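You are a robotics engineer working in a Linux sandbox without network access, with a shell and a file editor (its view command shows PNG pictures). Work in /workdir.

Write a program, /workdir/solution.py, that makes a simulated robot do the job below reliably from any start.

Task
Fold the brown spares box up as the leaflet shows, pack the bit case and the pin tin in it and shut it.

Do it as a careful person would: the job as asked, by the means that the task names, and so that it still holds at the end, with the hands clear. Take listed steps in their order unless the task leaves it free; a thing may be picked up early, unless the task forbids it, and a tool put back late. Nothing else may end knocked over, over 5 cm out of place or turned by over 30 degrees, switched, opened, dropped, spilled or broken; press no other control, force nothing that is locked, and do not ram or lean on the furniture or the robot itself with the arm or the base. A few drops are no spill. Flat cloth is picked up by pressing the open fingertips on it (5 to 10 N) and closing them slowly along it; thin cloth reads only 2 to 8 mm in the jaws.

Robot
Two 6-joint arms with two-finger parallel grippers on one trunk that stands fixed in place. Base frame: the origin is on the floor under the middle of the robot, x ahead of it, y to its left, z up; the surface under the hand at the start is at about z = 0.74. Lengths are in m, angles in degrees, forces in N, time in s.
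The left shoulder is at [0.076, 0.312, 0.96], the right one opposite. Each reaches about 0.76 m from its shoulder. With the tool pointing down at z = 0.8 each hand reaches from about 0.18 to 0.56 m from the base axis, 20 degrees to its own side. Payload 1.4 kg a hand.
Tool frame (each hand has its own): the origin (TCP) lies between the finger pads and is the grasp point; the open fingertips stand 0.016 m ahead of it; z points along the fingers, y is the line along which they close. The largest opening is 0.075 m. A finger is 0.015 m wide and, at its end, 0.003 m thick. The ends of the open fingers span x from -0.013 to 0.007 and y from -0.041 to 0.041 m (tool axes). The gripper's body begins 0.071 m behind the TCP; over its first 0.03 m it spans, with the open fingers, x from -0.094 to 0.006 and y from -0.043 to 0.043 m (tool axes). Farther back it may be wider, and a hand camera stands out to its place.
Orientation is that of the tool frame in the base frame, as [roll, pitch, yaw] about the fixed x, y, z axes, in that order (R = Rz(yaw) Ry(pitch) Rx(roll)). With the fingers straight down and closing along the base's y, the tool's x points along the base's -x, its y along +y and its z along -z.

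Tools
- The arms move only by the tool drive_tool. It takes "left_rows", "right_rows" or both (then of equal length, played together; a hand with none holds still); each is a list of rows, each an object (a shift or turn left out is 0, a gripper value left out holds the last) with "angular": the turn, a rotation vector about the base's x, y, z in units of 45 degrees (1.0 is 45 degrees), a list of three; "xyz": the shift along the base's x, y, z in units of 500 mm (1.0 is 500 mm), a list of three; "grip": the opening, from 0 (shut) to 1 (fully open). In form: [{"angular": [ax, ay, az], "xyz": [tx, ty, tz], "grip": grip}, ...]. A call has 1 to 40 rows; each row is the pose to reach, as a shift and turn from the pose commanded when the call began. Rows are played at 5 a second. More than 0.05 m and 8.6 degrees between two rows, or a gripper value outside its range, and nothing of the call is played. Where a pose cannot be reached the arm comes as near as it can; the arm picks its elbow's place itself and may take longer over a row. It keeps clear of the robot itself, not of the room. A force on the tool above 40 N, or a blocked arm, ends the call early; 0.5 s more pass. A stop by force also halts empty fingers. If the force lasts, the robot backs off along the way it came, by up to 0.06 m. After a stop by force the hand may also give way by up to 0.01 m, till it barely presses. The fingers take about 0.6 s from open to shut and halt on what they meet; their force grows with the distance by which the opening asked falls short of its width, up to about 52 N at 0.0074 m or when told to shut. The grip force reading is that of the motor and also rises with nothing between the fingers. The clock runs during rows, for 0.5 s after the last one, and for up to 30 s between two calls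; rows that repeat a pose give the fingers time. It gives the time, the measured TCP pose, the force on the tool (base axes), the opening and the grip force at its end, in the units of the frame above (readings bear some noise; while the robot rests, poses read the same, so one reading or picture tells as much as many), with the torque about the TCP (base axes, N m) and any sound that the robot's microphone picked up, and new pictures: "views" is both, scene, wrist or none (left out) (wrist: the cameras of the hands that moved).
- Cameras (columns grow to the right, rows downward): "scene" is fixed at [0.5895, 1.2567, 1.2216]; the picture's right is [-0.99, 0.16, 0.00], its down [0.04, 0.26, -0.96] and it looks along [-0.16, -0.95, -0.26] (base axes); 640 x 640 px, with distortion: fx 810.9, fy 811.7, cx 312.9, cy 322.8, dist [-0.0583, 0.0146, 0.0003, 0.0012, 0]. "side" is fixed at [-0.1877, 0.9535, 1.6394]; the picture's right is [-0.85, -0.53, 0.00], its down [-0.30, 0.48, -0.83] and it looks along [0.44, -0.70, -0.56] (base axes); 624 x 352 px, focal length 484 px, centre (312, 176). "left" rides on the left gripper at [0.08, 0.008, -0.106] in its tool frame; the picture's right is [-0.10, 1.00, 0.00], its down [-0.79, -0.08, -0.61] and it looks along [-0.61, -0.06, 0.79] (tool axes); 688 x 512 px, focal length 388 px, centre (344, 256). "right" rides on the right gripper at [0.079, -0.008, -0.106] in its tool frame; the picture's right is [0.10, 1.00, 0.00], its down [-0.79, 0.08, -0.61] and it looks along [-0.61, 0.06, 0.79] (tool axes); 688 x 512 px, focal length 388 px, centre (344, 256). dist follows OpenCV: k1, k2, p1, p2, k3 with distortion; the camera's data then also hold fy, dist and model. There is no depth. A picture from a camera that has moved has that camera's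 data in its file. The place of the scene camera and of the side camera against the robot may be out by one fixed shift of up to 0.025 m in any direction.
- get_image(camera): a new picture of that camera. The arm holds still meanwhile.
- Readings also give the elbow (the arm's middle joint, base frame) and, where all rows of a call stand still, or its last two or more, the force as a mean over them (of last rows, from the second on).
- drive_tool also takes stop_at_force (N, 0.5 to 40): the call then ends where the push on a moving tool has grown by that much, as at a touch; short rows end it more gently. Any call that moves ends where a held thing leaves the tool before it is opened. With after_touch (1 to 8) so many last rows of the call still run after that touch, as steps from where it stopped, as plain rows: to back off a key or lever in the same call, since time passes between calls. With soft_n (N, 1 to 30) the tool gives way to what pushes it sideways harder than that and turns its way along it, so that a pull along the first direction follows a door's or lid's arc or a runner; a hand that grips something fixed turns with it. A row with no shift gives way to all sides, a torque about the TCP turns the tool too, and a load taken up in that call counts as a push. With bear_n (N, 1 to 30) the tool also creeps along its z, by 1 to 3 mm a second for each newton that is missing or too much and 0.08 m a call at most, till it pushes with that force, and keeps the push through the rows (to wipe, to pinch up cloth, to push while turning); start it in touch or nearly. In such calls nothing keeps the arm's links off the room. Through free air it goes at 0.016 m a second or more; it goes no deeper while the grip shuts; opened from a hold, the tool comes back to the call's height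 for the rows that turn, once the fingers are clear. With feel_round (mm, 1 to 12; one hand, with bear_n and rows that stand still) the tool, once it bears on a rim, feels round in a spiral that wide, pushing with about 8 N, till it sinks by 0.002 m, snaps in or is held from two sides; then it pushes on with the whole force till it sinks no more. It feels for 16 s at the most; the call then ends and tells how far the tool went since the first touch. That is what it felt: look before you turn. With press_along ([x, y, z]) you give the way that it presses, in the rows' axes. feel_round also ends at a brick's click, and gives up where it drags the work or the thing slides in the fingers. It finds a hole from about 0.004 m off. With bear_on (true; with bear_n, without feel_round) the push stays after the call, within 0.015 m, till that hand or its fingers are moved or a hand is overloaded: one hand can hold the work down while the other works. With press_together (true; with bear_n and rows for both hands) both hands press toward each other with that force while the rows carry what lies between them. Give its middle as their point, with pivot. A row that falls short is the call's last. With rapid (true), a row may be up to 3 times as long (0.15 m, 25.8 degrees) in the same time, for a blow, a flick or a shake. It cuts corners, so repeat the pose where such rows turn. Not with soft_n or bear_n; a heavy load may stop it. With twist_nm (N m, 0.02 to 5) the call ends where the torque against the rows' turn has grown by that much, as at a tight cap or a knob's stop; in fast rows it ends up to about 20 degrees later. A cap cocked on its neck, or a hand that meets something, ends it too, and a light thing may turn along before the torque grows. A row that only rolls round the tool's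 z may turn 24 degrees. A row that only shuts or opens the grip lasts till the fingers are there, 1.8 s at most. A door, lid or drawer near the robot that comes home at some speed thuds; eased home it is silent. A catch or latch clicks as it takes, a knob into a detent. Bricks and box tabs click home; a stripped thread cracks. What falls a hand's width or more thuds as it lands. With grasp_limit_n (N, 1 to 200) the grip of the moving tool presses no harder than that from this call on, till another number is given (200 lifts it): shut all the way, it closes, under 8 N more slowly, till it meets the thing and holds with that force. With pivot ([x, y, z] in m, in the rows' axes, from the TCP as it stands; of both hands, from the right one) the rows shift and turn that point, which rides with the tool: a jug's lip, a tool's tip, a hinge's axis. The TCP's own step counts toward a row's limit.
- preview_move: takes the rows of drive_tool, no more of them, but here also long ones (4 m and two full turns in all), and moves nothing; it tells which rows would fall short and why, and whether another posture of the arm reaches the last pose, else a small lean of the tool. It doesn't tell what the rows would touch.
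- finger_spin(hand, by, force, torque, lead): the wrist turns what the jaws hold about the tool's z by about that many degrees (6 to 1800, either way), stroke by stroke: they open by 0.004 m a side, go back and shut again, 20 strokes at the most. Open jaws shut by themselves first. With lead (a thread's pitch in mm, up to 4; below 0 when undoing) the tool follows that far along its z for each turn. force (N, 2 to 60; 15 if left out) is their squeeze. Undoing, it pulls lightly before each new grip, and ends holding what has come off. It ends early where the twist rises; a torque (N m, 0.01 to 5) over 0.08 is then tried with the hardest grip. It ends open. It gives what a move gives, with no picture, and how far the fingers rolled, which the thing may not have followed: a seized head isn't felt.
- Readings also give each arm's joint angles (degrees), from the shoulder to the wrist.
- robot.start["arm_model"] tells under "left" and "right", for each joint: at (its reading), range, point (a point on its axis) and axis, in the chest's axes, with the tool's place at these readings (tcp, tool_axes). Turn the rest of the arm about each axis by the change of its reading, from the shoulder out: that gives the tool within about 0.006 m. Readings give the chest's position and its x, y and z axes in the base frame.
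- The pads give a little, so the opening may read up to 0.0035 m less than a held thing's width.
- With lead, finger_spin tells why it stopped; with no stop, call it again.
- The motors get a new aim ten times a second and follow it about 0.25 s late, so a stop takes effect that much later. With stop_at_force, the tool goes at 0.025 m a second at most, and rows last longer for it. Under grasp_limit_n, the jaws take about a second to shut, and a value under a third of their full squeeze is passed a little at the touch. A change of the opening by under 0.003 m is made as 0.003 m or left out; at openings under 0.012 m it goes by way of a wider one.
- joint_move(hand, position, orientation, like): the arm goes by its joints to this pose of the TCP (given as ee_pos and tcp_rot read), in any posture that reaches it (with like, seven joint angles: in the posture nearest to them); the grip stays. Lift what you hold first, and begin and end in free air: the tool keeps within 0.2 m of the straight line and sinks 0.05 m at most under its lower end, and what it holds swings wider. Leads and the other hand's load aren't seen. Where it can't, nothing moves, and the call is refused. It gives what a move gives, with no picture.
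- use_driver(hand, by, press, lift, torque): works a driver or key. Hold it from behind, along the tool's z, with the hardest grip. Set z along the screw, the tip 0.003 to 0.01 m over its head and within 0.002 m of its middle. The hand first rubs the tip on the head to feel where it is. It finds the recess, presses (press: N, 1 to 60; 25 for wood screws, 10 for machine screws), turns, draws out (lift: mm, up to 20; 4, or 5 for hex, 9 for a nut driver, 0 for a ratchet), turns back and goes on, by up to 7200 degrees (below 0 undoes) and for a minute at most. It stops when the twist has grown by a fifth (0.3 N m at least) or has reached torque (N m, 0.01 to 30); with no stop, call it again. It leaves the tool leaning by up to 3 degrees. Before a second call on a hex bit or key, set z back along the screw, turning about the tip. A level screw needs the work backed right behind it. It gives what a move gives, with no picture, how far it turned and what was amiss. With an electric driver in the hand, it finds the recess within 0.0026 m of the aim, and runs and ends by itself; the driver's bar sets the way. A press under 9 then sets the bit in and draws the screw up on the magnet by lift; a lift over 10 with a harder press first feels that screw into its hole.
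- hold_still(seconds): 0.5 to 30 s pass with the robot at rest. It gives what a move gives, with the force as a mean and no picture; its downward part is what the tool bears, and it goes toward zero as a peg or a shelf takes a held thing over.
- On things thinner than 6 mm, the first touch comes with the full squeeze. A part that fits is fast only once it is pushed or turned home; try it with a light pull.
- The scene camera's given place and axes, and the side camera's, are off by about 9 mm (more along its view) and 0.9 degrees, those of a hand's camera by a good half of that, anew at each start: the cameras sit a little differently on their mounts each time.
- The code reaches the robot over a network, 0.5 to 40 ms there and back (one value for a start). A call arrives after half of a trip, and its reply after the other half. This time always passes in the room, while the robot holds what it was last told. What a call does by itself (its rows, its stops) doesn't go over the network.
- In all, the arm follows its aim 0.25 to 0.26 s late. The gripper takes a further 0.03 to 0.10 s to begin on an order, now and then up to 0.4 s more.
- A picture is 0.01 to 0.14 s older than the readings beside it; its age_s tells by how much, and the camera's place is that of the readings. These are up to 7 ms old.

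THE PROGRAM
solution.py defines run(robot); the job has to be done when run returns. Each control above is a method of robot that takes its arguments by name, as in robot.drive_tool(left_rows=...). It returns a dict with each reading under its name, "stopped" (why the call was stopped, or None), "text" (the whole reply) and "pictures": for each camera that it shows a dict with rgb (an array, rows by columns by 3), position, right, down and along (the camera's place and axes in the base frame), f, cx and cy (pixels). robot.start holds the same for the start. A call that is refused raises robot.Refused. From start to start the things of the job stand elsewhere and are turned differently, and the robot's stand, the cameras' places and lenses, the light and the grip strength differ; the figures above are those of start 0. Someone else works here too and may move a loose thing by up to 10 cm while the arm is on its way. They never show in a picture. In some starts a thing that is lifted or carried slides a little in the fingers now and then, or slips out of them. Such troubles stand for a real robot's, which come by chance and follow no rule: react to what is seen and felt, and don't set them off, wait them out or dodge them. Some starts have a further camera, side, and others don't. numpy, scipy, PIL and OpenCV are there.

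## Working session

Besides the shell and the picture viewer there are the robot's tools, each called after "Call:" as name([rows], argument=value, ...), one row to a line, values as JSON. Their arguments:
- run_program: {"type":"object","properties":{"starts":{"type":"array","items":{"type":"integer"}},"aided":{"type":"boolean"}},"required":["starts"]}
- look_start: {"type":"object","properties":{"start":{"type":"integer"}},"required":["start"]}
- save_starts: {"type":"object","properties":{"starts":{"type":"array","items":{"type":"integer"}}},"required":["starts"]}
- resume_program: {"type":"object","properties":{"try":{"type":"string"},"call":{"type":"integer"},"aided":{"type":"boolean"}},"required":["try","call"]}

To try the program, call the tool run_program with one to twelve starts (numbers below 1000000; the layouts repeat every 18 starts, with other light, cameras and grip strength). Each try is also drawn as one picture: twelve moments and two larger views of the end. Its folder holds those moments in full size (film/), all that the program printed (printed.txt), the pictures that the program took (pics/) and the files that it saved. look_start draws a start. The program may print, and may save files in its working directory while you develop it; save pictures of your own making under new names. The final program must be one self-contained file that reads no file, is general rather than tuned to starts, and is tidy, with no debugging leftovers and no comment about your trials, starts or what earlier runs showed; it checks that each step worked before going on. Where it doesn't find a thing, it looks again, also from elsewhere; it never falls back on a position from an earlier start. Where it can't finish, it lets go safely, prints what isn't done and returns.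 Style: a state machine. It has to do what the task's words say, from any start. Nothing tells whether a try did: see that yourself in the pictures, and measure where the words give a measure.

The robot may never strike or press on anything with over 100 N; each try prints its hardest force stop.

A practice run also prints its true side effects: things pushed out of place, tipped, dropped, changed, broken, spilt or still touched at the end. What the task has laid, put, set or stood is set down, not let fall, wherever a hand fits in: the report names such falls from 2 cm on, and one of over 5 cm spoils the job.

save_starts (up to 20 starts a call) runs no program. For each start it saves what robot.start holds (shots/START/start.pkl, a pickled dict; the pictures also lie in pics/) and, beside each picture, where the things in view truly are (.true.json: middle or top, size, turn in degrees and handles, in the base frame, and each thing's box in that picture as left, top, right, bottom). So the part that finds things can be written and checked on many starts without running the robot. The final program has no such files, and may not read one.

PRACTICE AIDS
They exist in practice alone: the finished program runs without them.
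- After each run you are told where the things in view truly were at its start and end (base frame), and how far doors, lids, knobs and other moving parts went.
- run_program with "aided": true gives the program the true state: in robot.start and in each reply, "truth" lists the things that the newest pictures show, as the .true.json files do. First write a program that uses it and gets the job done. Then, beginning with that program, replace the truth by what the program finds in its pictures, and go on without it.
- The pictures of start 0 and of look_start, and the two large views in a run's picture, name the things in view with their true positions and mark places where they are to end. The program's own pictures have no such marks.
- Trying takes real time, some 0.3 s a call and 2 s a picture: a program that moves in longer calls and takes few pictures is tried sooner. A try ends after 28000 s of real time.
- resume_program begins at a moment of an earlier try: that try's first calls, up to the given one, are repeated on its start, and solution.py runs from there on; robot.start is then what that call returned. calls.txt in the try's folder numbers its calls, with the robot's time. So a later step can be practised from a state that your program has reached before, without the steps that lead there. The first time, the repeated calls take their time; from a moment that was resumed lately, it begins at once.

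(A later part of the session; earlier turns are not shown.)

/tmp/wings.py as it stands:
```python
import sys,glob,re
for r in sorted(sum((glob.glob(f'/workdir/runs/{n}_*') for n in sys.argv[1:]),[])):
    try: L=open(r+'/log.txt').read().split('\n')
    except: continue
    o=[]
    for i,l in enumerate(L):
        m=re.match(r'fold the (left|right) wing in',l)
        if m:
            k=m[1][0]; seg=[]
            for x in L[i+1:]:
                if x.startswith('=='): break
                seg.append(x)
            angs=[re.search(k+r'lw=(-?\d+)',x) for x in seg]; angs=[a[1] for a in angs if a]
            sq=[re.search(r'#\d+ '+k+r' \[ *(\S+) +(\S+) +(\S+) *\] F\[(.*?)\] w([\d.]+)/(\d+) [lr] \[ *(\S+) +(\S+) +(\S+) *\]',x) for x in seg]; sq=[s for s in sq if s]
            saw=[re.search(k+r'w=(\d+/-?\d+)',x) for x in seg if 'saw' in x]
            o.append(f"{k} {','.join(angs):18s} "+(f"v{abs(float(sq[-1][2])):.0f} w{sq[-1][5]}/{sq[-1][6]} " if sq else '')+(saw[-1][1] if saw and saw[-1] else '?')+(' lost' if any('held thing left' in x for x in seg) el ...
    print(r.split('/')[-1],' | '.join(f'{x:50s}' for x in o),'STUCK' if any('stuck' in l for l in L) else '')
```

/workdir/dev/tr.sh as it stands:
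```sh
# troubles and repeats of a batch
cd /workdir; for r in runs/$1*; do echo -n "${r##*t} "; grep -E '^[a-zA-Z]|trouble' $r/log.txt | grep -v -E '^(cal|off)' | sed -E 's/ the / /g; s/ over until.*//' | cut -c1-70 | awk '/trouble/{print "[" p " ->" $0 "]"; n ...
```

View /tmp/v.png

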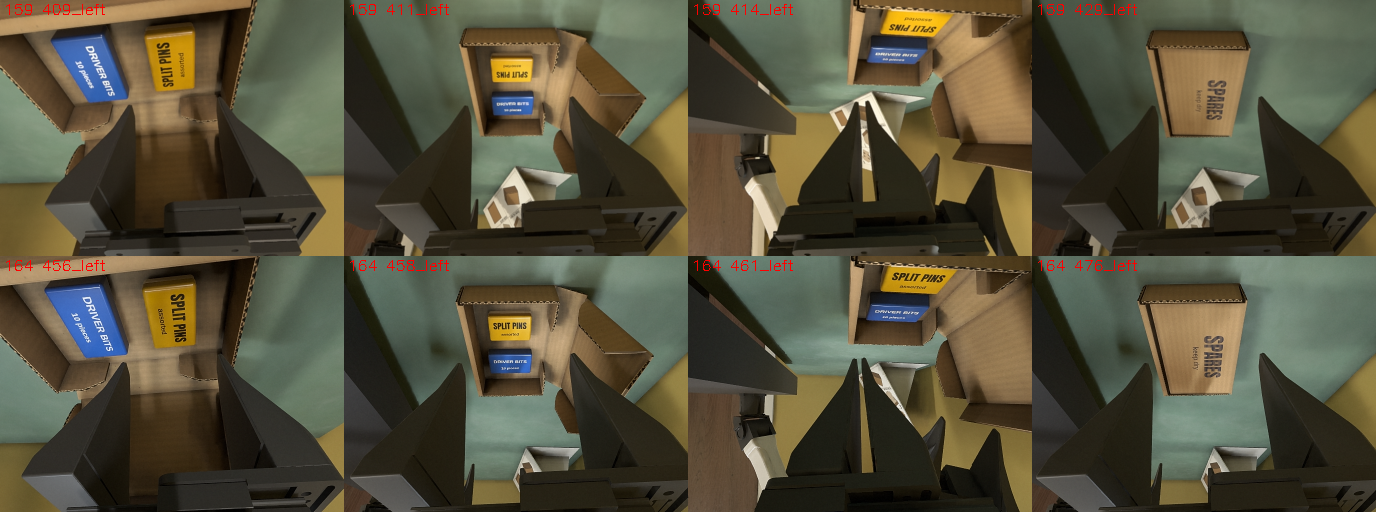

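Call:
run_program(starts=[155,165,166,167,168,170,173,191], aided=true)

```text
start 155: the program ran to its end; ended at 906 s after 433 calls; force stops 0; side effects: none; picture: runs/125_start155/film.png
truly, at the start (base frame, m): brown spares box middle [0.457, 0.059, 0.741], turned 163.0 degrees; bit case middle [0.609, -0.18, 0.749], turned 4.0 degrees; brown spares box inside top [0.456, 0.057, 0.743], turned 163.0 degrees; pin tin middle [0.635, 0.152, 0.749], turned 112.0 degrees; brown spares box right front ear middle [0.375, 0.174, 0.741], turned to -0.0 degrees (shut 90.0, open 0.0); brown spares box right side middle [0.349, 0.092, 0.741], turned to 0.0 degrees (shut 90.0, open 0.0); brown spares box front wall middle [0.482, 0.138, 0.741], turned to -0.0 degrees (shut 90.0, open 0.0); brown spares box wall top middle [0.489, 0.162, 0.741], turned to -0.0 degrees (shut 90.0, open 0.0); brown spares box inner wall middle [0.496, 0.185, 0.741], turned to 0.0 degrees (shut 90.0, open 0.0); brown spares box right back ear middle [0.325, 0.013, 0.741], turned to 0.0 degrees (shut 90.0, open 0.0); brown spares box back wall middle [0.432, -0.021, 0.741], turned to -0.0 degrees (shut 90.0, open 0.0); box leaflet middle [0.626, -0.468, 0.873], turned -93.0 degrees; brown spares box right lid wing middle [0.31, -0.067, 0.741], turned to 0.0 degrees (shut 90.0, open 0.0); brown spares box left front ear middle [0.59, 0.106, 0.741], turned to -0.0 degrees (shut 90.0, open 0.0); brown spares box left side middle [0.565, 0.025, 0.741], turned to 0.0 degrees (shut 90.0, open 0.0); brown spares box lid middle [0.409, -0.095, 0.741], turned to -0.0 degrees (shut 90.0, open 0.0)
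truly, at the end (base frame, m): brown spares box middle [0.323, 0.109, 0.741], turned -83.0 degrees; bit case middle [0.328, 0.077, 0.752], turned 8.0 degrees; brown spares box inside top [0.324, 0.109, 0.743], turned -83.0 degrees; pin tin middle [0.313, 0.145, 0.752], turned 7.0 degrees; brown spares box left lid wing middle [0.317, 0.195, 0.767], turned to 93.9 degrees (shut 90.0, open 0.0); brown spares box left side middle [0.311, 0.2, 0.763], turned to 89.5 degrees (shut 90.0, open 0.0); brown spares box left front ear middle [0.257, 0.166, 0.763], turned to 89.6 degrees (shut 90.0, open 0.0); brown spares box wall top middle [0.265, 0.102, 0.785], turned to 77.3 degrees (shut 90.0, open 0.0); brown spares box left back ear middle [0.372, 0.183, 0.763], turned to 90.3 degrees (shut 90.0, open 0.0); brown spares box lid middle [0.33, 0.11, 0.783], turned to 94.2 degrees (shut 90.0, open 0.0); brown spares box inner wall middle [0.268, 0.102, 0.765], turned to 101.5 degrees (shut 90.0, open 0.0); brown spares box lid flap middle [0.273, 0.103, 0.764], turned to 85.4 degrees (shut 90.0, open 0.0); brown spares box front wall middle [0.261, 0.101, 0.763], turned to 89.5 degrees (shut 90.0, open 0.0); brown spares box back wall middle [0.385, 0.117, 0.763], turned to 87.3 degrees (shut 90.0, open 0.0); brown spares box right front ear middle [0.273, 0.038, 0.763], turned to 89.6 degrees (shut 90.0, open 0.0); brown spares box right lid wing middle [0.338, 0.025, 0.767], turned to 94.8 degrees (shut 90.0, open 0.0)
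truly, parts that move: brown spares box right front ear turns from 90 (shut) to 0 (open) degrees: -0 at the start, -6.2 to 153.7 on the way, 89.6 at the end; brown spares box right side turns from 90 (shut) to 0 (open) degrees: 0 at the start, -0.1 to 137.4 on the way, 89.5 at the end; brown spares box front wall turns from 90 (shut) to 0 (open) degrees: -0 at the start, -0.2 to 91.3 on the way, 89.5 at the end; brown spares box wall top turns from 90 (shut) to 0 (open) degrees: -0 at the start, -0.2 to 88.3 on the way, 77.3 at the end; brown spares box inner wall turns from 90 (shut) to 0 (open) degrees: 0 at the start, 0 to 111 on the way, 101.5 at the end; brown spares box right back ear turns from 90 (shut) to 0 (open) degrees: 0 at the start, -6.2 to 164.2 on the way, 90.3 at the end; brown spares box back wall turns from 90 (shut) to 0 (open) degrees: -0 at the start, -0.6 to 90.6 on the way, 87.3 at the end; brown spares box right lid wing turns from 90 (shut) to 0 (open) degrees: 0 at the start, 0 to 172 on the way, 94.8 at the end
calls 433 real 1174 troubles 0 The box is folded, packed and shut.

start 165: the program ran to its end; ended at 780 s after 368 calls; force stops 0; side effects: none; picture: runs/125_start165/film.png
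truly, at the start (base frame, m): brown spares box middle [0.297, 0.082, 0.741], turned -94.0 degrees; bit case middle [0.298, -0.153, 0.749], turned -121.0 degrees; brown spares box inside top [0.299, 0.082, 0.743], turned -94.0 degrees; pin tin middle [0.485, 0.367, 0.749], turned 105.0 degrees; brown spares box right side middle [0.289, -0.031, 0.741], turned to 0.0 degrees (shut 90.0, open 0.0); brown spares box right front ear middle [0.204, -0.025, 0.741], turned to -0.0 degrees (shut 90.0, open 0.0); brown spares box right back ear middle [0.371, -0.037, 0.741], turned to 0.0 degrees (shut 90.0, open 0.0); brown spares box front wall middle [0.214, 0.088, 0.741], turned to -0.0 degrees (shut 90.0, open 0.0); brown spares box wall top middle [0.189, 0.09, 0.741], turned to -0.0 degrees (shut 90.0, open 0.0); brown spares box back wall middle [0.38, 0.076, 0.741], turned to -0.0 degrees (shut 90.0, open 0.0); brown spares box inner wall middle [0.165, 0.092, 0.741], turned to 0.0 degrees (shut 90.0, open 0.0); brown spares box right lid wing middle [0.453, -0.032, 0.741], turned to 0.0 degrees (shut 90.0, open 0.0); brown spares box lid middle [0.458, 0.07, 0.741], turned to -0.0 degrees (shut 90.0, open 0.0); brown spares box left side middle [0.305, 0.195, 0.741], turned to 0.0 degrees (shut 90.0, open 0.0); brown spares box left front ear middle [0.22, 0.201, 0.741], turned to -0.0 degrees (shut 90.0, open 0.0); brown spares box left back ear middle [0.388, 0.189, 0.741], turned to 0.0 degrees (shut 90.0, open 0.0)
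truly, at the end (base frame, m): brown spares box middle [0.331, 0.103, 0.741], turned -84.0 degrees; bit case middle [0.338, 0.068, 0.752], turned -173.0 degrees; brown spares box inside top [0.333, 0.103, 0.743], turned -84.0 degrees; pin tin middle [0.329, 0.139, 0.752], turned 6.0 degrees; brown spares box left side middle [0.321, 0.194, 0.763], turned to 91.4 degrees (shut 90.0, open 0.0); brown spares box left lid wing middle [0.326, 0.189, 0.767], turned to 95.2 degrees (shut 90.0, open 0.0); brown spares box left front ear middle [0.266, 0.16, 0.762], turned to 89.6 degrees (shut 90.0, open 0.0); brown spares box wall top middle [0.273, 0.097, 0.785], turned to 78.7 degrees (shut 90.0, open 0.0); brown spares box left back ear middle [0.382, 0.176, 0.762], turned to 89.4 degrees (shut 90.0, open 0.0); brown spares box lid middle [0.338, 0.104, 0.782], turned to 94.8 degrees (shut 90.0, open 0.0); brown spares box inner wall middle [0.277, 0.097, 0.765], turned to 100.2 degrees (shut 90.0, open 0.0); brown spares box front wall middle [0.269, 0.096, 0.763], turned to 89.4 degrees (shut 90.0, open 0.0); brown spares box lid flap middle [0.281, 0.098, 0.763], turned to 84.8 degrees (shut 90.0, open 0.0); box leaflet middle [0.53, -0.413, 0.873], turned -95.0 degrees; brown spares box back wall middle [0.393, 0.11, 0.763], turned to 87.2 degrees (shut 90.0, open 0.0); brown spares box right front ear middle [0.28, 0.032, 0.763], turned to 89.5 degrees (shut 90.0, open 0.0)
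truly, parts that move: brown spares box right side turns from 90 (shut) to 0 (open) degrees: 0 at the start, 0 to 136.8 on the way, 89.6 at the end; brown spares box right front ear turns from 90 (shut) to 0 (open) degrees: -0 at the start, -5.1 to 153 on the way, 89.5 at the end; brown spares box right back ear turns from 90 (shut) to 0 (open) degrees: 0 at the start, -5.1 to 160.1 on the way, 89.3 at the end; brown spares box front wall turns from 90 (shut) to 0 (open) degrees: -0 at the start, -0 to 91.3 on the way, 89.4 at the end; brown spares box wall top turns from 90 (shut) to 0 (open) degrees: -0 at the start, -0 to 90.2 on the way, 78.7 at the end; brown spares box back wall turns from 90 (shut) to 0 (open) degrees: -0 at the start, -0.8 to 90.3 on the way, 87.2 at the end; brown spares box inner wall turns from 90 (shut) to 0 (open) degrees: 0 at the start, 0 to 110.5 on the way, 100.2 at the end; brown spares box right lid wing turns from 90 (shut) to 0 (open) degrees: 0 at the start, 0 to 172 on the way, 94.7 at the end
calls 368 real 996 troubles 3 The box is folded, packed and shut.

start 166: the program ran to its end; ended at 806 s after 382 calls; force stops 0; side effects: none; picture: runs/125_start166/film.png
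truly, at the start (base frame, m): brown spares box middle [0.465, -0.073, 0.741], turned -85.0 degrees; bit case middle [0.621, -0.22, 0.749], turned -168.0 degrees; brown spares box inside top [0.466, -0.073, 0.743], turned -85.0 degrees; pin tin middle [0.529, 0.251, 0.749], turned -38.0 degrees; box leaflet middle [0.626, -0.512, 0.873], turned -91.0 degrees; brown spares box right front ear middle [0.39, -0.194, 0.741], turned to -0.0 degrees (shut 90.0, open 0.0); brown spares box right side middle [0.475, -0.186, 0.741], turned to 0.0 degrees (shut 90.0, open 0.0)
truly, at the end (base frame, m): brown spares box middle [0.333, 0.103, 0.741], turned -84.0 degrees; bit case middle [0.341, 0.068, 0.752], turned -174.0 degrees; brown spares box inside top [0.335, 0.104, 0.743], turned -84.0 degrees; pin tin middle [0.33, 0.14, 0.752], turned 6.0 degrees; brown spares box left lid wing middle [0.328, 0.189, 0.768], turned to 95.6 degrees (shut 90.0, open 0.0); brown spares box left side middle [0.323, 0.195, 0.763], turned to 89.5 degrees (shut 90.0, open 0.0); brown spares box left front ear middle [0.268, 0.161, 0.763], turned to 89.5 degrees (shut 90.0, open 0.0); brown spares box wall top middle [0.275, 0.097, 0.785], turned to 77.4 degrees (shut 90.0, open 0.0); brown spares box left back ear middle [0.384, 0.177, 0.763], turned to 89.3 degrees (shut 90.0, open 0.0); brown spares box lid middle [0.34, 0.104, 0.783], turned to 93.8 degrees (shut 90.0, open 0.0); brown spares box lid flap middle [0.283, 0.098, 0.765], turned to 85.7 degrees (shut 90.0, open 0.0); brown spares box inner wall middle [0.279, 0.097, 0.765], turned to 101.4 degrees (shut 90.0, open 0.0); brown spares box front wall middle [0.272, 0.097, 0.763], turned to 89.5 degrees (shut 90.0, open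 0.0); brown spares box back wall middle [0.396, 0.11, 0.763], turned to 87.2 degrees (shut 90.0, open 0.0); brown spares box right front ear middle [0.282, 0.033, 0.763], turned to 89.5 degrees (shut 90.0, open 0.0); brown spares box right lid wing middle [0.348, 0.019, 0.768], turned to 94.4 degrees (shut 90.0, open 0.0)
truly, parts that move: brown spares box right front ear turns from 90 (shut) to 0 (open) degrees: -0 at the start, -3.4 to 154.4 on the way, 89.5 at the end; brown spares box right side turns from 90 (shut) to 0 (open) degrees: 0 at the start, -0.1 to 136.1 on the way, 89.3 at the end; brown spares box inner wall turns from 90 (shut) to 0 (open) degrees: 0 at the start, 0 to 111 on the way, 101.4 at the end; brown spares box wall top turns from 90 (shut) to 0 (open) degrees: -0 at the start, -0 to 81.3 on the way, 77.4 at the end; brown spares box front wall turns from 90 (shut) to 0 (open) degrees: -0 at the start, -0 to 91.5 on the way, 89.5 at the end; brown spares box left front ear turns from 90 (shut) to 0 (open) degrees: -0 at the start, -2.3 to 152 on the way, 89.5 at the end; brown spares box right back ear turns from 90 (shut) to 0 (open) degrees: 0 at the start, -3.4 to 162.9 on the way, 89.6 at the end; brown spares box left side turns from 90 (shut) to 0 (open) degrees: 0 at the start, -0.1 to 135.5 on the way, 89.5 at the end
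calls 382 real 1021 troubles 0 The box is folded, packed and shut.

start 167: the program ran to its end; ended at 759 s after 357 calls; force stops 0; side effects: none; picture: runs/125_start167/film.png
truly, at the start (base frame, m): brown spares box middle [0.348, -0.004, 0.741], turned -66.0 degrees; bit case middle [0.534, -0.186, 0.749], turned 158.0 degrees; brown spares box inside top [0.35, -0.003, 0.743], turned -66.0 degrees; pin tin middle [0.512, 0.21, 0.749], turned -118.0 degrees; box leaflet middle [0.539, -0.505, 0.873], turned -90.0 degrees; brown spares box right front ear middle [0.317, -0.142, 0.741], turned to -0.0 degrees (shut 90.0, open 0.0); brown spares box left lid wing middle [0.455, 0.157, 0.741], turned to 0.0 degrees (shut 90.0, open 0.0); brown spares box left back ear middle [0.377, 0.133, 0.741], turned to 0.0 degrees (shut 90.0, open 0.0)
truly, at the end (base frame, m): brown spares box middle [0.335, 0.102, 0.741], turned -84.0 degrees; bit case middle [0.34, 0.07, 0.752], turned -172.0 degrees; brown spares box inside top [0.336, 0.102, 0.743], turned -84.0 degrees; pin tin middle [0.332, 0.139, 0.752], turned -173.0 degrees; brown spares box left side middle [0.325, 0.192, 0.763], turned to 90.4 degrees (shut 90.0, open 0.0); brown spares box left lid wing middle [0.33, 0.187, 0.767], turned to 97.1 degrees (shut 90.0, open 0.0); brown spares box left front ear middle [0.27, 0.159, 0.763], turned to 89.6 degrees (shut 90.0, open 0.0); brown spares box wall top middle [0.277, 0.095, 0.785], turned to 78.6 degrees (shut 90.0, open 0.0); brown spares box left back ear middle [0.385, 0.175, 0.763], turned to 89.4 degrees (shut 90.0, open 0.0); brown spares box lid middle [0.342, 0.102, 0.783], turned to 94.3 degrees (shut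 90.0, open 0.0); brown spares box inner wall middle [0.28, 0.095, 0.765], turned to 100.2 degrees (shut 90.0, open 0.0); brown spares box lid flap middle [0.285, 0.096, 0.764], turned to 85.3 degrees (shut 90.0, open 0.0); brown spares box front wall middle [0.273, 0.095, 0.763], turned to 89.4 degrees (shut 90.0, open 0.0); brown spares box back wall middle [0.397, 0.109, 0.763], turned to 87.2 degrees (shut 90.0, open 0.0); box leaflet middle [0.539, -0.505, 0.873], turned -90.0 degrees; brown spares box right front ear middle [0.284, 0.031, 0.763], turned to 89.5 degrees (shut 90.0, open 0.0)
truly, parts that move: brown spares box right front ear turns from 90 (shut) to 0 (open) degrees: -0 at the start, -4.1 to 152.8 on the way, 89.5 at the end; brown spares box left lid wing turns from 90 (shut) to 0 (open) degrees: 0 at the start, -0.2 to 172 on the way, 97.1 at the end; brown spares box left back ear turns from 90 (shut) to 0 (open) degrees: 0 at the start, -2.4 to 162.3 on the way, 89.4 at the end; brown spares box left side turns from 90 (shut) to 0 (open) degrees: 0 at the start, 0 to 135.6 on the way, 90.4 at the end; brown spares box right side turns from 90 (shut) to 0 (open) degrees: 0 at the start, 0 to 136.4 on the way, 89.5 at the end; brown spares box left front ear turns from 90 (shut) to 0 (open) degrees: -0 at the start, -2.4 to 151.9 on the way, 89.6 at the end; brown spares box inner wall turns from 90 (shut) to 0 (open) degrees: 0 at the start, 0 to 111.4 on the way, 100.2 at the end; brown spares box wall top turns from 90 (shut) to 0 (open) degrees: -0 at the start, -0 to 87.4 on the way, 78.6 at the end
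calls 357 real 1021 troubles 0 The box is folded, packed and shut.

start 168: the program ran to its end; ended at 790 s after 375 calls; force stops 0; side effects: none; picture: runs/125_start168/film.png
truly, at the start (base frame, m): brown spares box middle [0.332, -0.014, 0.741], turned -87.0 degrees; bit case middle [0.641, -0.097, 0.749], turned -43.0 degrees; brown spares box inside top [0.334, -0.014, 0.743], turned -87.0 degrees; pin tin middle [0.457, 0.258, 0.749], turned -36.0 degrees; brown spares box left side middle [0.327, 0.099, 0.741], turned to 0.0 degrees (shut 90.0, open 0.0); brown spares box left back ear middle [0.409, 0.102, 0.741], turned to 0.0 degrees (shut 90.0, open 0.0); brown spares box left front ear middle [0.242, 0.095, 0.741], turned to -0.0 degrees (shut 90.0, open 0.0); brown spares box left lid wing middle [0.491, 0.096, 0.741], turned to 0.0 degrees (shut 90.0, open 0.0); brown spares box back wall middle [0.415, -0.01, 0.741], turned to -0.0 degrees (shut 90.0, open 0.0); brown spares box front wall middle [0.249, -0.018, 0.741], turned to -0.0 degrees (shut 90.0, open 0.0); brown spares box wall top middle [0.224, -0.019, 0.741], turned to -0.0 degrees (shut 90.0, open 0.0); brown spares box lid middle [0.493, -0.007, 0.741], turned to -0.0 degrees (shut 90.0, open 0.0); brown spares box inner wall middle [0.2, -0.02, 0.741], turned to 0.0 degrees (shut 90.0, open 0.0); box leaflet middle [0.559, -0.41, 0.873], turned -100.0 degrees; brown spares box lid flap middle [0.567, -0.004, 0.741], turned to 0.0 degrees (shut 90.0, open 0.0); brown spares box right side middle [0.337, -0.127, 0.741], turned to 0.0 degrees (shut 90.0, open 0.0)
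truly, at the end (base frame, m): brown spares box middle [0.336, 0.102, 0.741], turned -84.0 degrees; bit case middle [0.339, 0.068, 0.752], turned -174.0 degrees; brown spares box inside top [0.338, 0.103, 0.743], turned -84.0 degrees; pin tin middle [0.329, 0.138, 0.752], turned 6.0 degrees; brown spares box left side middle [0.326, 0.194, 0.763], turned to 89.8 degrees (shut 90.0, open 0.0); brown spares box left lid wing middle [0.332, 0.188, 0.767], turned to 94.6 degrees (shut 90.0, open 0.0); brown spares box left front ear middle [0.271, 0.16, 0.763], turned to 89.6 degrees (shut 90.0, open 0.0); brown spares box wall top middle [0.278, 0.096, 0.785], turned to 78.7 degrees (shut 90.0, open 0.0); brown spares box left back ear middle [0.387, 0.176, 0.763], turned to 89.4 degrees (shut 90.0, open 0.0); brown spares box lid middle [0.343, 0.103, 0.783], turned to 94.6 degrees (shut 90.0, open 0.0); brown spares box inner wall middle [0.282, 0.096, 0.765], turned to 100.2 degrees (shut 90.0, open 0.0); brown spares box front wall middle [0.275, 0.096, 0.763], turned to 89.4 degrees (shut 90.0, open 0.0); brown spares box lid flap middle [0.286, 0.097, 0.764], turned to 85.0 degrees (shut 90.0, open 0.0); brown spares box back wall middle [0.399, 0.109, 0.763], turned to 87.2 degrees (shut 90.0, open 0.0); box leaflet middle [0.559, -0.41, 0.873], turned -100.0 degrees; brown spares box right front ear middle [0.285, 0.032, 0.763], turned to 89.5 degrees (shut 90.0, open 0.0)
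truly, parts that move: brown spares box left side turns from 90 (shut) to 0 (open) degrees: 0 at the start, -0.1 to 136.5 on the way, 89.8 at the end; brown spares box left back ear turns from 90 (shut) to 0 (open) degrees: 0 at the start, -4.4 to 160.5 on the way, 89.4 at the end; brown spares box left front ear turns from 90 (shut) to 0 (open) degrees: -0 at the start, -4.4 to 152 on the way, 89.6 at the end; brown spares box left lid wing turns from 90 (shut) to 0 (open) degrees: 0 at the start, -0.9 to 172 on the way, 94.6 at the end; brown spares box back wall turns from 90 (shut) to 0 (open) degrees: -0 at the start, -0.6 to 89.8 on the way, 87.2 at the end; brown spares box front wall turns from 90 (shut) to 0 (open) degrees: -0 at the start, -0 to 91.4 on the way, 89.4 at the end; brown spares box wall top turns from 90 (shut) to 0 (open) degrees: -0 at the start, -0 to 90.3 on the way, 78.7 at the end; brown spares box lid turns from 90 (shut) to 0 (open) degrees: -0 at the start, -0.1 to 94.6 on the way, 94.6 at the end
calls 375 real 1031 troubles 0 The box is folded, packed and shut.

start 170: the program ran to its end; ended at 815 s after 397 calls; force stops 0; side effects: none; picture: runs/125_start170/film.png
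truly, at the start (base frame, m): brown spares box middle [0.364, -0.104, 0.741], turned -73.0 degrees; bit case middle [0.421, -0.27, 0.749], turned -177.0 degrees; brown spares box inside top [0.366, -0.104, 0.743], turned -73.0 degrees; pin tin middle [0.326, 0.193, 0.749], turned 176.0 degrees; brown spares box left side middle [0.33, 0.004, 0.741], turned to 0.0 degrees (shut 90.0, open 0.0); brown spares box left back ear middle [0.409, 0.028, 0.741], turned to 0.0 degrees (shut 90.0, open 0.0); brown spares box left front ear middle [0.249, -0.022, 0.741], turned to -0.0 degrees (shut 90.0, open 0.0); brown spares box right front ear middle [0.317, -0.237, 0.741], turned to -0.0 degrees (shut 90.0, open 0.0); brown spares box right side middle [0.398, -0.212, 0.741], turned to 0.0 degrees (shut 90.0, open 0.0); brown spares box left lid wing middle [0.49, 0.043, 0.741], turned to 0.0 degrees (shut 90.0, open 0.0); brown spares box front wall middle [0.285, -0.129, 0.741], turned to -0.0 degrees (shut 90.0, open 0.0); brown spares box wall top middle [0.261, -0.137, 0.741], turned to -0.0 degrees (shut 90.0, open 0.0); brown spares box inner wall middle [0.238, -0.144, 0.741], turned to 0.0 degrees (shut 90.0, open 0.0); brown spares box back wall middle [0.444, -0.079, 0.741], turned to -0.0 degrees (shut 90.0, open 0.0); brown spares box right back ear middle [0.477, -0.187, 0.741], turned to 0.0 degrees (shut 90.0, open 0.0); brown spares box lid middle [0.518, -0.056, 0.741], turned to -0.0 degrees (shut 90.0, open 0.0)
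truly, at the end (base frame, m): brown spares box middle [0.331, 0.104, 0.741], turned -82.0 degrees; bit case middle [0.335, 0.072, 0.752], turned -173.0 degrees; brown spares box inside top [0.333, 0.105, 0.743], turned -82.0 degrees; pin tin middle [0.328, 0.142, 0.752], turned -173.0 degrees; brown spares box left lid wing middle [0.324, 0.191, 0.767], turned to 89.8 degrees (shut 90.0, open 0.0); brown spares box left side middle [0.319, 0.195, 0.763], turned to 91.3 degrees (shut 90.0, open 0.0); brown spares box left front ear middle [0.265, 0.16, 0.762], turned to 89.6 degrees (shut 90.0, open 0.0); brown spares box wall top middle [0.273, 0.097, 0.785], turned to 79.2 degrees (shut 90.0, open 0.0); brown spares box left back ear middle [0.38, 0.178, 0.762], turned to 89.8 degrees (shut 90.0, open 0.0); brown spares box lid middle [0.338, 0.105, 0.783], turned to 94.4 degrees (shut 90.0, open 0.0); brown spares box inner wall middle [0.277, 0.097, 0.765], turned to 99.7 degrees (shut 90.0, open 0.0); brown spares box lid flap middle [0.281, 0.098, 0.764], turned to 85.2 degrees (shut 90.0, open 0.0); brown spares box front wall middle [0.27, 0.096, 0.763], turned to 89.4 degrees (shut 90.0, open 0.0); brown spares box back wall middle [0.393, 0.113, 0.763], turned to 87.2 degrees (shut 90.0, open 0.0); brown spares box right front ear middle [0.281, 0.033, 0.763], turned to 89.5 degrees (shut 90.0, open 0.0); brown spares box right lid wing middle [0.347, 0.02, 0.767], turned to 94.3 degrees (shut 90.0, open 0.0)
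truly, parts that move: brown spares box left side turns from 90 (shut) to 0 (open) degrees: 0 at the start, -0.1 to 135.4 on the way, 91.3 at the end; brown spares box left back ear turns from 90 (shut) to 0 (open) degrees: 0 at the start, -2.1 to 164.2 on the way, 89.8 at the end; brown spares box left front ear turns from 90 (shut) to 0 (open) degrees: -0 at the start, -2.1 to 150.1 on the way, 89.6 at the end; brown spares box right front ear turns from 90 (shut) to 0 (open) degrees: -0 at the start, -5.5 to 151.2 on the way, 89.5 at the end; brown spares box right side turns from 90 (shut) to 0 (open) degrees: 0 at the start, 0 to 137 on the way, 89.5 at the end; brown spares box left lid wing turns from 90 (shut) to 0 (open) degrees: 0 at the start, -0.4 to 172 on the way, 89.8 at the end; brown spares box front wall turns from 90 (shut) to 0 (open) degrees: -0 at the start, -0 to 90.9 on the way, 89.4 at the end; brown spares box wall top turns from 90 (shut) to 0 (open) degrees: -0 at the start, -0 to 89.9 on the way, 79.2 at the end
calls 397 real 1072 troubles 0 The box is folded, packed and shut.

start 173: the program ran to its end; ended at 982 s after 464 calls; force stops 2, the hardest at 40 N; side effects: none; picture: runs/125_start173/film.png
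truly, at the start (base frame, m): brown spares box middle [0.457, 0.059, 0.741], turned 163.0 degrees; bit case middle [0.609, -0.18, 0.749], turned 4.0 degrees; brown spares box inside top [0.456, 0.057, 0.743], turned 163.0 degrees; pin tin middle [0.635, 0.152, 0.749], turned 112.0 degrees; box leaflet middle [0.626, -0.468, 0.873], turned -93.0 degrees; brown spares box lid flap middle [0.387, -0.165, 0.741], turned to 0.0 degrees (shut 90.0, open 0.0); brown spares box right front ear middle [0.375, 0.174, 0.741], turned to -0.0 degrees (shut 90.0, open 0.0); brown spares box lid middle [0.409, -0.095, 0.741], turned to -0.0 degrees (shut 90.0, open 0.0)
truly, at the end (base frame, m): brown spares box middle [0.328, 0.111, 0.741], turned -82.0 degrees; bit case middle [0.337, 0.073, 0.752], turned 9.0 degrees; brown spares box inside top [0.33, 0.111, 0.743], turned -82.0 degrees; pin tin middle [0.323, 0.148, 0.752], turned 8.0 degrees; brown spares box left side middle [0.316, 0.202, 0.763], turned to 89.4 degrees (shut 90.0, open 0.0); brown spares box left lid wing middle [0.322, 0.196, 0.767], turned to 94.4 degrees (shut 90.0, open 0.0); brown spares box left front ear middle [0.262, 0.167, 0.763], turned to 89.6 degrees (shut 90.0, open 0.0); brown spares box wall top middle [0.27, 0.103, 0.785], turned to 76.7 degrees (shut 90.0, open 0.0); brown spares box left back ear middle [0.377, 0.185, 0.763], turned to 89.8 degrees (shut 90.0, open 0.0); brown spares box lid middle [0.335, 0.112, 0.783], turned to 94.6 degrees (shut 90.0, open 0.0); brown spares box inner wall middle [0.274, 0.103, 0.765], turned to 102.1 degrees (shut 90.0, open 0.0); brown spares box front wall middle [0.267, 0.103, 0.763], turned to 89.5 degrees (shut 90.0, open 0.0); brown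 spares box lid flap middle [0.278, 0.104, 0.764], turned to 85.0 degrees (shut 90.0, open 0.0); brown spares box back wall middle [0.39, 0.119, 0.763], turned to 87.3 degrees (shut 90.0, open 0.0); brown spares box right front ear middle [0.279, 0.039, 0.763], turned to 89.6 degrees (shut 90.0, open 0.0); brown spares box right lid wing middle [0.344, 0.026, 0.767], turned to 93.4 degrees (shut 90.0, open 0.0)
truly, parts that move: brown spares box lid flap turns from 90 (shut) to 0 (open) degrees: 0 at the start, -6.7 to 106.7 on the way, 85 at the end; brown spares box right front ear turns from 90 (shut) to 0 (open) degrees: -0 at the start, -3.1 to 158.3 on the way, 89.6 at the end; brown spares box lid turns from 90 (shut) to 0 (open) degrees: -0 at the start, -0.2 to 94.6 on the way, 94.6 at the end; brown spares box right side turns from 90 (shut) to 0 (open) degrees: 0 at the start, -0.1 to 135.9 on the way, 89.4 at the end; brown spares box right lid wing turns from 90 (shut) to 0 (open) degrees: 0 at the start, 0 to 172 on the way, 93.4 at the end; brown spares box inner wall turns from 90 (shut) to 0 (open) degrees: 0 at the start, 0 to 110.9 on the way, 102.1 at the end; brown spares box wall top turns from 90 (shut) to 0 (open) degrees: -0 at the start, -0.1 to 80.5 on the way, 76.7 at the end; brown spares box front wall turns from 90 (shut) to 0 (open) degrees: -0 at the start, -0.2 to 91.4 on the way, 89.5 at the end
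calls 464 real 1225 troubles 2 The box is folded, packed and shut.

start 191: the program ran to its end; ended at 878 s after 416 calls; force stops 0; side effects: none; picture: runs/125_start191/film.png
truly, at the start (base frame, m): brown spares box middle [0.457, 0.059, 0.741], turned 163.0 degrees; bit case middle [0.609, -0.18, 0.749], turned 4.0 degrees; brown spares box inside top [0.456, 0.057, 0.743], turned 163.0 degrees; pin tin middle [0.635, 0.152, 0.749], turned 112.0 degrees; brown spares box right side middle [0.349, 0.092, 0.741], turned to 0.0 degrees (shut 90.0, open 0.0); brown spares box right front ear middle [0.375, 0.174, 0.741], turned to -0.0 degrees (shut 90.0, open 0.0); brown spares box right back ear middle [0.325, 0.013, 0.741], turned to 0.0 degrees (shut 90.0, open 0.0); brown spares box front wall middle [0.482, 0.138, 0.741], turned to -0.0 degrees (shut 90.0, open 0.0); brown spares box wall top middle [0.489, 0.162, 0.741], turned to -0.0 degrees (shut 90.0, open 0.0); brown spares box right lid wing middle [0.31, -0.067, 0.741], turned to 0.0 degrees (shut 90.0, open 0.0); brown spares box back wall middle [0.432, -0.021, 0.741], turned to -0.0 degrees (shut 90.0, open 0.0); brown spares box inner wall middle [0.496, 0.185, 0.741], turned to 0.0 degrees (shut 90.0, open 0.0); brown spares box lid middle [0.409, -0.095, 0.741], turned to -0.0 degrees (shut 90.0, open 0.0); brown spares box left side middle [0.565, 0.025, 0.741], turned to 0.0 degrees (shut 90.0, open 0.0); brown spares box left front ear middle [0.59, 0.106, 0.741], turned to -0.0 degrees (shut 90.0, open 0.0); brown spares box left back ear middle [0.54, -0.054, 0.741], turned to 0.0 degrees (shut 90.0, open 0.0)
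truly, at the end (base frame, m): brown spares box middle [0.325, 0.11, 0.741], turned -82.0 degrees; bit case middle [0.332, 0.075, 0.752], turned 9.0 degrees; brown spares box inside top [0.327, 0.11, 0.743], turned -82.0 degrees; pin tin middle [0.317, 0.146, 0.752], turned 7.0 degrees; brown spares box left lid wing middle [0.318, 0.196, 0.768], turned to 94.2 degrees (shut 90.0, open 0.0); brown spares box left side middle [0.313, 0.201, 0.763], turned to 89.3 degrees (shut 90.0, open 0.0); brown spares box left front ear middle [0.258, 0.167, 0.763], turned to 89.5 degrees (shut 90.0, open 0.0); brown spares box wall top middle [0.267, 0.102, 0.785], turned to 77.1 degrees (shut 90.0, open 0.0); brown spares box left back ear middle [0.374, 0.185, 0.763], turned to 89.5 degrees (shut 90.0, open 0.0); brown spares box lid middle [0.332, 0.111, 0.784], turned to 93.7 degrees (shut 90.0, open 0.0); brown spares box lid flap middle [0.275, 0.104, 0.766], turned to 85.8 degrees (shut 90.0, open 0.0); brown spares box inner wall middle [0.271, 0.103, 0.765], turned to 101.7 degrees (shut 90.0, open 0.0); brown spares box front wall middle [0.264, 0.102, 0.763], turned to 89.5 degrees (shut 90.0, open 0.0); brown spares box back wall middle [0.387, 0.118, 0.763], turned to 87.1 degrees (shut 90.0, open 0.0); brown spares box right front ear middle [0.275, 0.038, 0.763], turned to 89.6 degrees (shut 90.0, open 0.0); brown spares box right lid wing middle [0.341, 0.025, 0.768], turned to 92.8 degrees (shut 90.0, open 0.0)
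truly, parts that move: brown spares box right side turns from 90 (shut) to 0 (open) degrees: 0 at the start, -0.1 to 135.6 on the way, 89.3 at the end; brown spares box right front ear turns from 90 (shut) to 0 (open) degrees: -0 at the start, -2.5 to 156.6 on the way, 89.6 at the end; brown spares box right back ear turns from 90 (shut) to 0 (open) degrees: 0 at the start, -2.5 to 165.6 on the way, 89.7 at the end; brown spares box front wall turns from 90 (shut) to 0 (open) degrees: -0 at the start, -0.2 to 91.4 on the way, 89.5 at the end; brown spares box wall top turns from 90 (shut) to 0 (open) degrees: -0 at the start, -0.1 to 80.9 on the way, 77.1 at the end; brown spares box right lid wing turns from 90 (shut) to 0 (open) degrees: 0 at the start, -0.2 to 172 on the way, 92.8 at the end; brown spares box back wall turns from 90 (shut) to 0 (open) degrees: -0 at the start, -0.6 to 88.7 on the way, 87.1 at the end; brown spares box inner wall turns from 90 (shut) to 0 (open) degrees: 0 at the start, 0 to 110.2 on the way, 101.7 at the end
calls 416 real 1120 troubles 0 The box is folded, packed and shut.
```

```bash
cd /workdir; sh dev/tr.sh 124; python3 /tmp/wings.py 124
```

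```text
runs/124* grep: runs/124*/log.txt: No such file or directory
```

```bash
cd /workdir; sh dev/tr.sh 125 | cut -c1-260; python3 /tmp/wings.py 125; for r in runs/125_*; do echo $r; sed -n '/^fold the back up/,/saw/p' $r/log.txt | grep -E "#[0-9]+ l |>>" | head -3 | cut -c1-150; done
```

```text
155 
165 [move pin tin out of way -> pin tin is not in jaws] [fold left side up -> box is not where it was] [again fold left side up] 
166 
167 
168 
170 
173 [fold right side up -> stopped in row 3 (right hand): force on tool passed its lim] [pack pin tin -> stopped in row 5 (left hand): force on tool passed its limi] 
191 
125_start155 l 132,74,165,172,95  v55 w12.0/1 105/95            | r 132,74,169,172,96  v54 w10.1/2 99/96             
125_start165 l 132,74,165,172,96  v59 w11.2/1 100/96            | r 131,74,163,172,96  v56 w13.1/2 95/96             
125_start166 l 133,75,165,172,96  v58 w10.9/2 102/96            | r 131,74,162,172,96  v59 w12.1/1 101/96            
125_start167 l 132,74,165,172,98  v56 w11.9/1 102/98            | r 131,74,165,172,97  v53 w12.2/1 90/97             
125_start168 l 131,74,164,172,96  v57 w12.0/1 100/96            | r 133,75,164,172,95  v57 w12.0/2 93/95             
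125_start170 l 133,75,165,172,96  v56 w11.9/1 95/96             | r 132,74,168,172,96  v55 w10.5/2 104/96            
125_start173 l 132,74,166,172,96  v56 w11.4/1 106/96            | r 131,74,159,172,95  v60 w12.3/2 101/95            
125_start191 l 132,74,164,172,96  v57 w12.3/1 101/96            | r 131,74,161,172,94  v60 w12.0/2 94/94             
runs/125_start155
  #298 l [165.8 144.2  76.3] F[-1 -1  1] w75.0/0  box[1 -2 -1]
  #299 l [165.6 145.7  15.7] F[0 1 2] w75.0/0 r [-64.1 -50.5  23.6] F[1 0 0] w9.2/16  box[-4 -0 -1] t8
  #300 l [165.  108.6   9.8] F[ 1  1 -2] w75.0/0  box[-4 -0 -1] t8
runs/125_start165
  #230 l [166.6 144.8  76.7] F[ 0  0 -1] w74.9/0  box[2 -3 -1]
  #231 l [166.  144.6  16.3] F[0 0 0] w74.9/0 r [-63.2 -51.6  22.8] F[0 1 2] w9.3/17  box[-1 -2 -1] t9
  #232 l [165.  107.6   9.2] F[ 1  1 -1] w74.9/0  box[-1 -2 -1] t8
runs/125_start166
  #247 l [165.3 142.7  75.7] F[0 0 0] w74.9/0  box[2 -6 -1]
  #248 l [167.4 143.1  18.1] F[3 0 0] w74.9/0 r [-62.5 -50.4  25.6] F[3 1 1] w9.4/13  box[-0 -5 -1] t9
  #249 l [164.9 107.    9.8] F[1 1 0] w74.9/0  box[-1 -5 -0] t9
runs/125_start167
  #222 l [165.5 144.8  74.4] F[ 1  0 -1] w74.9/0  box[2 -0 1]
  #223 l [167.3 144.4  14.5] F[0 0 0] w74.9/0 r [-62.  -48.8  24.6] F[1 0 0] w9.3/12  box[-1 0 1] t8
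  #224 l [164.6 106.7   9.6] F[ 3  1 -2] w74.9/0  box[-1 0 1] t8
runs/125_start168
  #218 l [165.6 143.4  75.3] F[0 0 2] w74.8/0  box[-0 -1 -0]
  #219 l [166.6 143.5  16.1] F[0 0 1] w74.8/0 r [-63.1 -49.4  23.8] F[ 0  1 -1] w9.2/22  box[-3 -0 -1] t9
  #220 l [164.3 106.7   8.3] F[ 1  0 -1] w74.8/0  box[-3 -0 -0] t9
runs/125_start170
  #251 l [164.7 144.6  75.4] F[0 0 0] w74.9/0  box[1 -4 0]
  #252 l [167.6 144.2  14.8] F[-1  0  0] w74.9/0 r [-62.4 -50.4  22.9] F[0 0 0] w9.1/28  box[-2 -3 0] t9
  #253 l [165.3 105.9   8.7] F[ 0  0 -1] w74.9/0  box[-2 -3 0] t9
runs/125_start173
  #317 l [165.7 142.8  74.8] F[0 1 0] w74.7/0  box[-0 -3 -1]
  #318 l [165.2 143.   13.7] F[-1  0  1] w74.7/0 r [-65.1 -49.9  24.1] F[0 1 1] w9.1/16  box[-2 -2 0] t9
  #319 l [165.8 106.1   9.6] F[2 0 0] w74.7/0  box[-2 -2 0] t9
runs/125_start191
  #281 l [167.7 143.6  76.6] F[-1  0  0] w75.0/0  box[2 -2 -1]
  #282 l [167.5 143.3  14.7] F[1 0 0] w75.0/0 r [-63.1 -50.3  23.8] F[1 1 0] w9.2/14  box[-1 -0 -1] t9
  #283 l [165.3 108.1   9.6] F[1 1 0] w75.0/0  box[-1 -0 -1] t9
```

```bash
cd /workdir; grep -n -B7 -A9 "passed its limit" runs/125_start173/log.txt | grep -v "^.*trouble" | cut -c1-220; grep -n -A12 "^move the pin tin" runs/125_start165/log.txt | cut -c1-200 | head -30; grep -h "force on the tool passed" -B3 runs/1[01]*/log.txt | grep -c ">>"
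```

```text
114-   refine 435 0.93
115-  #163 t=317 saw [386.8  90.6] -1.8 box[1 -2 -0] rs=17/14 
116-== #163 t=317 real=377 bc [ 616. -190.] err[2.2 0.4] 1 pt [355.1 402.8] err[11.  -0.6] 1
117-fold the right side up
118-  #164 r [   0.  -132.6   66.4] F[0 0 0] w0.0/39 l [-0.8 -4.8 79.7] F[0 1 1] w0.0/41  box[1 -2 -0]
119-  #166 r [   2.8 -150.3   25.5] F[0 1 1] w0.0/39 l [-1.  -4.7 21.2] F[ 1 -1  0] w0.0/41  box[1 -2 -0]
120-  #167 r [   1.1 -139.5    6.7] F[-1 -3  4] w0.0/40 l [-1.4 -3.   7.7] F[-1  1 24] w0.0/40  box[1 -2 -0]
121:  #168 >> stopped in row 3 (right hand): the force on the tool passed its limit at 40 N (the readings are from after the stop); the commanded pose is now the measured one []
122-  #168 r [   2.7 -134.7   11. ] F[1 0 0] w0.0/0 rs=16 box[2 3 -1]
124-  #170 l [ 0.  -8.4 12.3] F[0 0 1] w16.0/0  box[2 4 -1]
125-  #171 l [-3.3  5.5 82.1] F[-1 -1 -1] w16.0/0  box[2 4 -1]
126-  #173 r [   3.6 -133.2   12.4] F[ 1  0 -1] w16.0/0  box[3 10 -1]
127-  #174 r [  -7.8 -155.4   78.3] F[ 0  0 -1] w16.0/0  box[3 10 -1]
128-   refine 483 0.91
129-  #177 t=338 saw [389.9 102.6] -3.2 box[0 -2 0] rs=19/16 
130-== #177 t=338 real=402 bc [ 616. -190.] err[2.2 0.4] 1 pt [355.3 401.3] err[ 9.5 -0.2] 1
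131-put the box in place
132-  #179 l [-10.3  94.3  89.1] F[1 0 0] w30.2/0  box[0 -2 0]
--
358-  #412 r [ -0.6 -37.5   8.6] F[ 0 -1 -1] w45.6/26  box[1 -0 -1]
359-  #413 r [ -1.2 -38.   77. ] F[2 2 0] w65.6/0  box[1 -0 -1]
360-   refine 393 0.76
361-  #417 t=877 saw [340.9 103.6] 6.5 box[2 2 -0]  
362-== #417 t=877 real=1108 bc [348.   63.9] err[-1.2 -3.5] -1 pt [359.2 401. ] err[ 7.7 -3.8] -1
363-pack the pin tin
364-  #419 l [ 53.5 294.3  76.1] F[0 0 1] w71.8/0  box[2 2 -0]
365:  #421 >> stopped in row 5 (left hand): the force on the tool passed its limit at 40 N (the readings are from after the stop); the commanded pose is now the measured one []
366-  #421 l [ 47.3 285.7   7. ] F[0 0 0] w71.8/0  box[2 2 -0]
368-  #423 l [ 47.1 286.2   7. ] F[-1 -1  1] w74.7/0  box[2 2 -0]
369-  #424 l [ 48.3 277.   79.9] F[ 1 -1 -1] w74.9/0  box[2 2 -0]
370-   refine 367 0.94
371-  #429 t=902 saw [340.7 104.9] 7.0 box[2 1 -1]  
372-== #429 t=902 real=1133 bc [347.7  64.1] err[-1.5 -3.3] -0 pt [355.2 400.9] err[ 9.1 -0. ] 1
373-pack the pin tin
374-  #431 l [ 49.6 291.8  75.7] F[0 0 0] w71.8/0  box[2 1 -1]
375-  #433 l [ 47.7 283.8   6.8] F[-1  0  3] w71.7/0  box[2 1 -1]
376-  #434 l [ 48.9 283.2   6.8] F[-1  0  1] w41.4/31  box[2 1 -1]
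20:move the pin tin out of the way
21-  #67 l [ 97.1 292.3  76.4] F[-1 -1  1] w72.0/0  box[1 -0 0]
22-  #69 l [100.2 286.5  14. ] F[-2  0  3] w72.0/0  box[1 -0 0]
23-  #70 l [ 96.2 284.8   6. ] F[-1  1  0] w25.9/0  box[1 -0 0]
24-  trouble: the pin tin is not in the jaws
25-  #72 l [ 96.4 285.1   6.4] F[1 0 0] w41.9/0  box[1 -0 0]
26-  #73 l [ 98.5 275.8  79.6] F[ 0  1 -1] w41.9/0  box[1 -0 0]
27-   refine 513 1.0
28-  #78 t=119 saw [387.4  87. ] -1.3 box[1 0 0]  
29-== #78 t=119 real=142 bc [ 305.3 -147.5] err[-3.1  0.4] 1 pt [541.5 456.1] err[ 8.  -1.2] -0
30-lift the left side
31-  #79 l [ 2.1 64.7 70. ] F[ 0 -1  0] w74.9/0 r [  -0.8 -169.7  129.7] F[4 2 0] w0.0/39  box[1 0 0]
32-  #81 l [-0.1 65.6 14.5] F[-1  0  0] w74.9/0  box[1 0 0]
19
```

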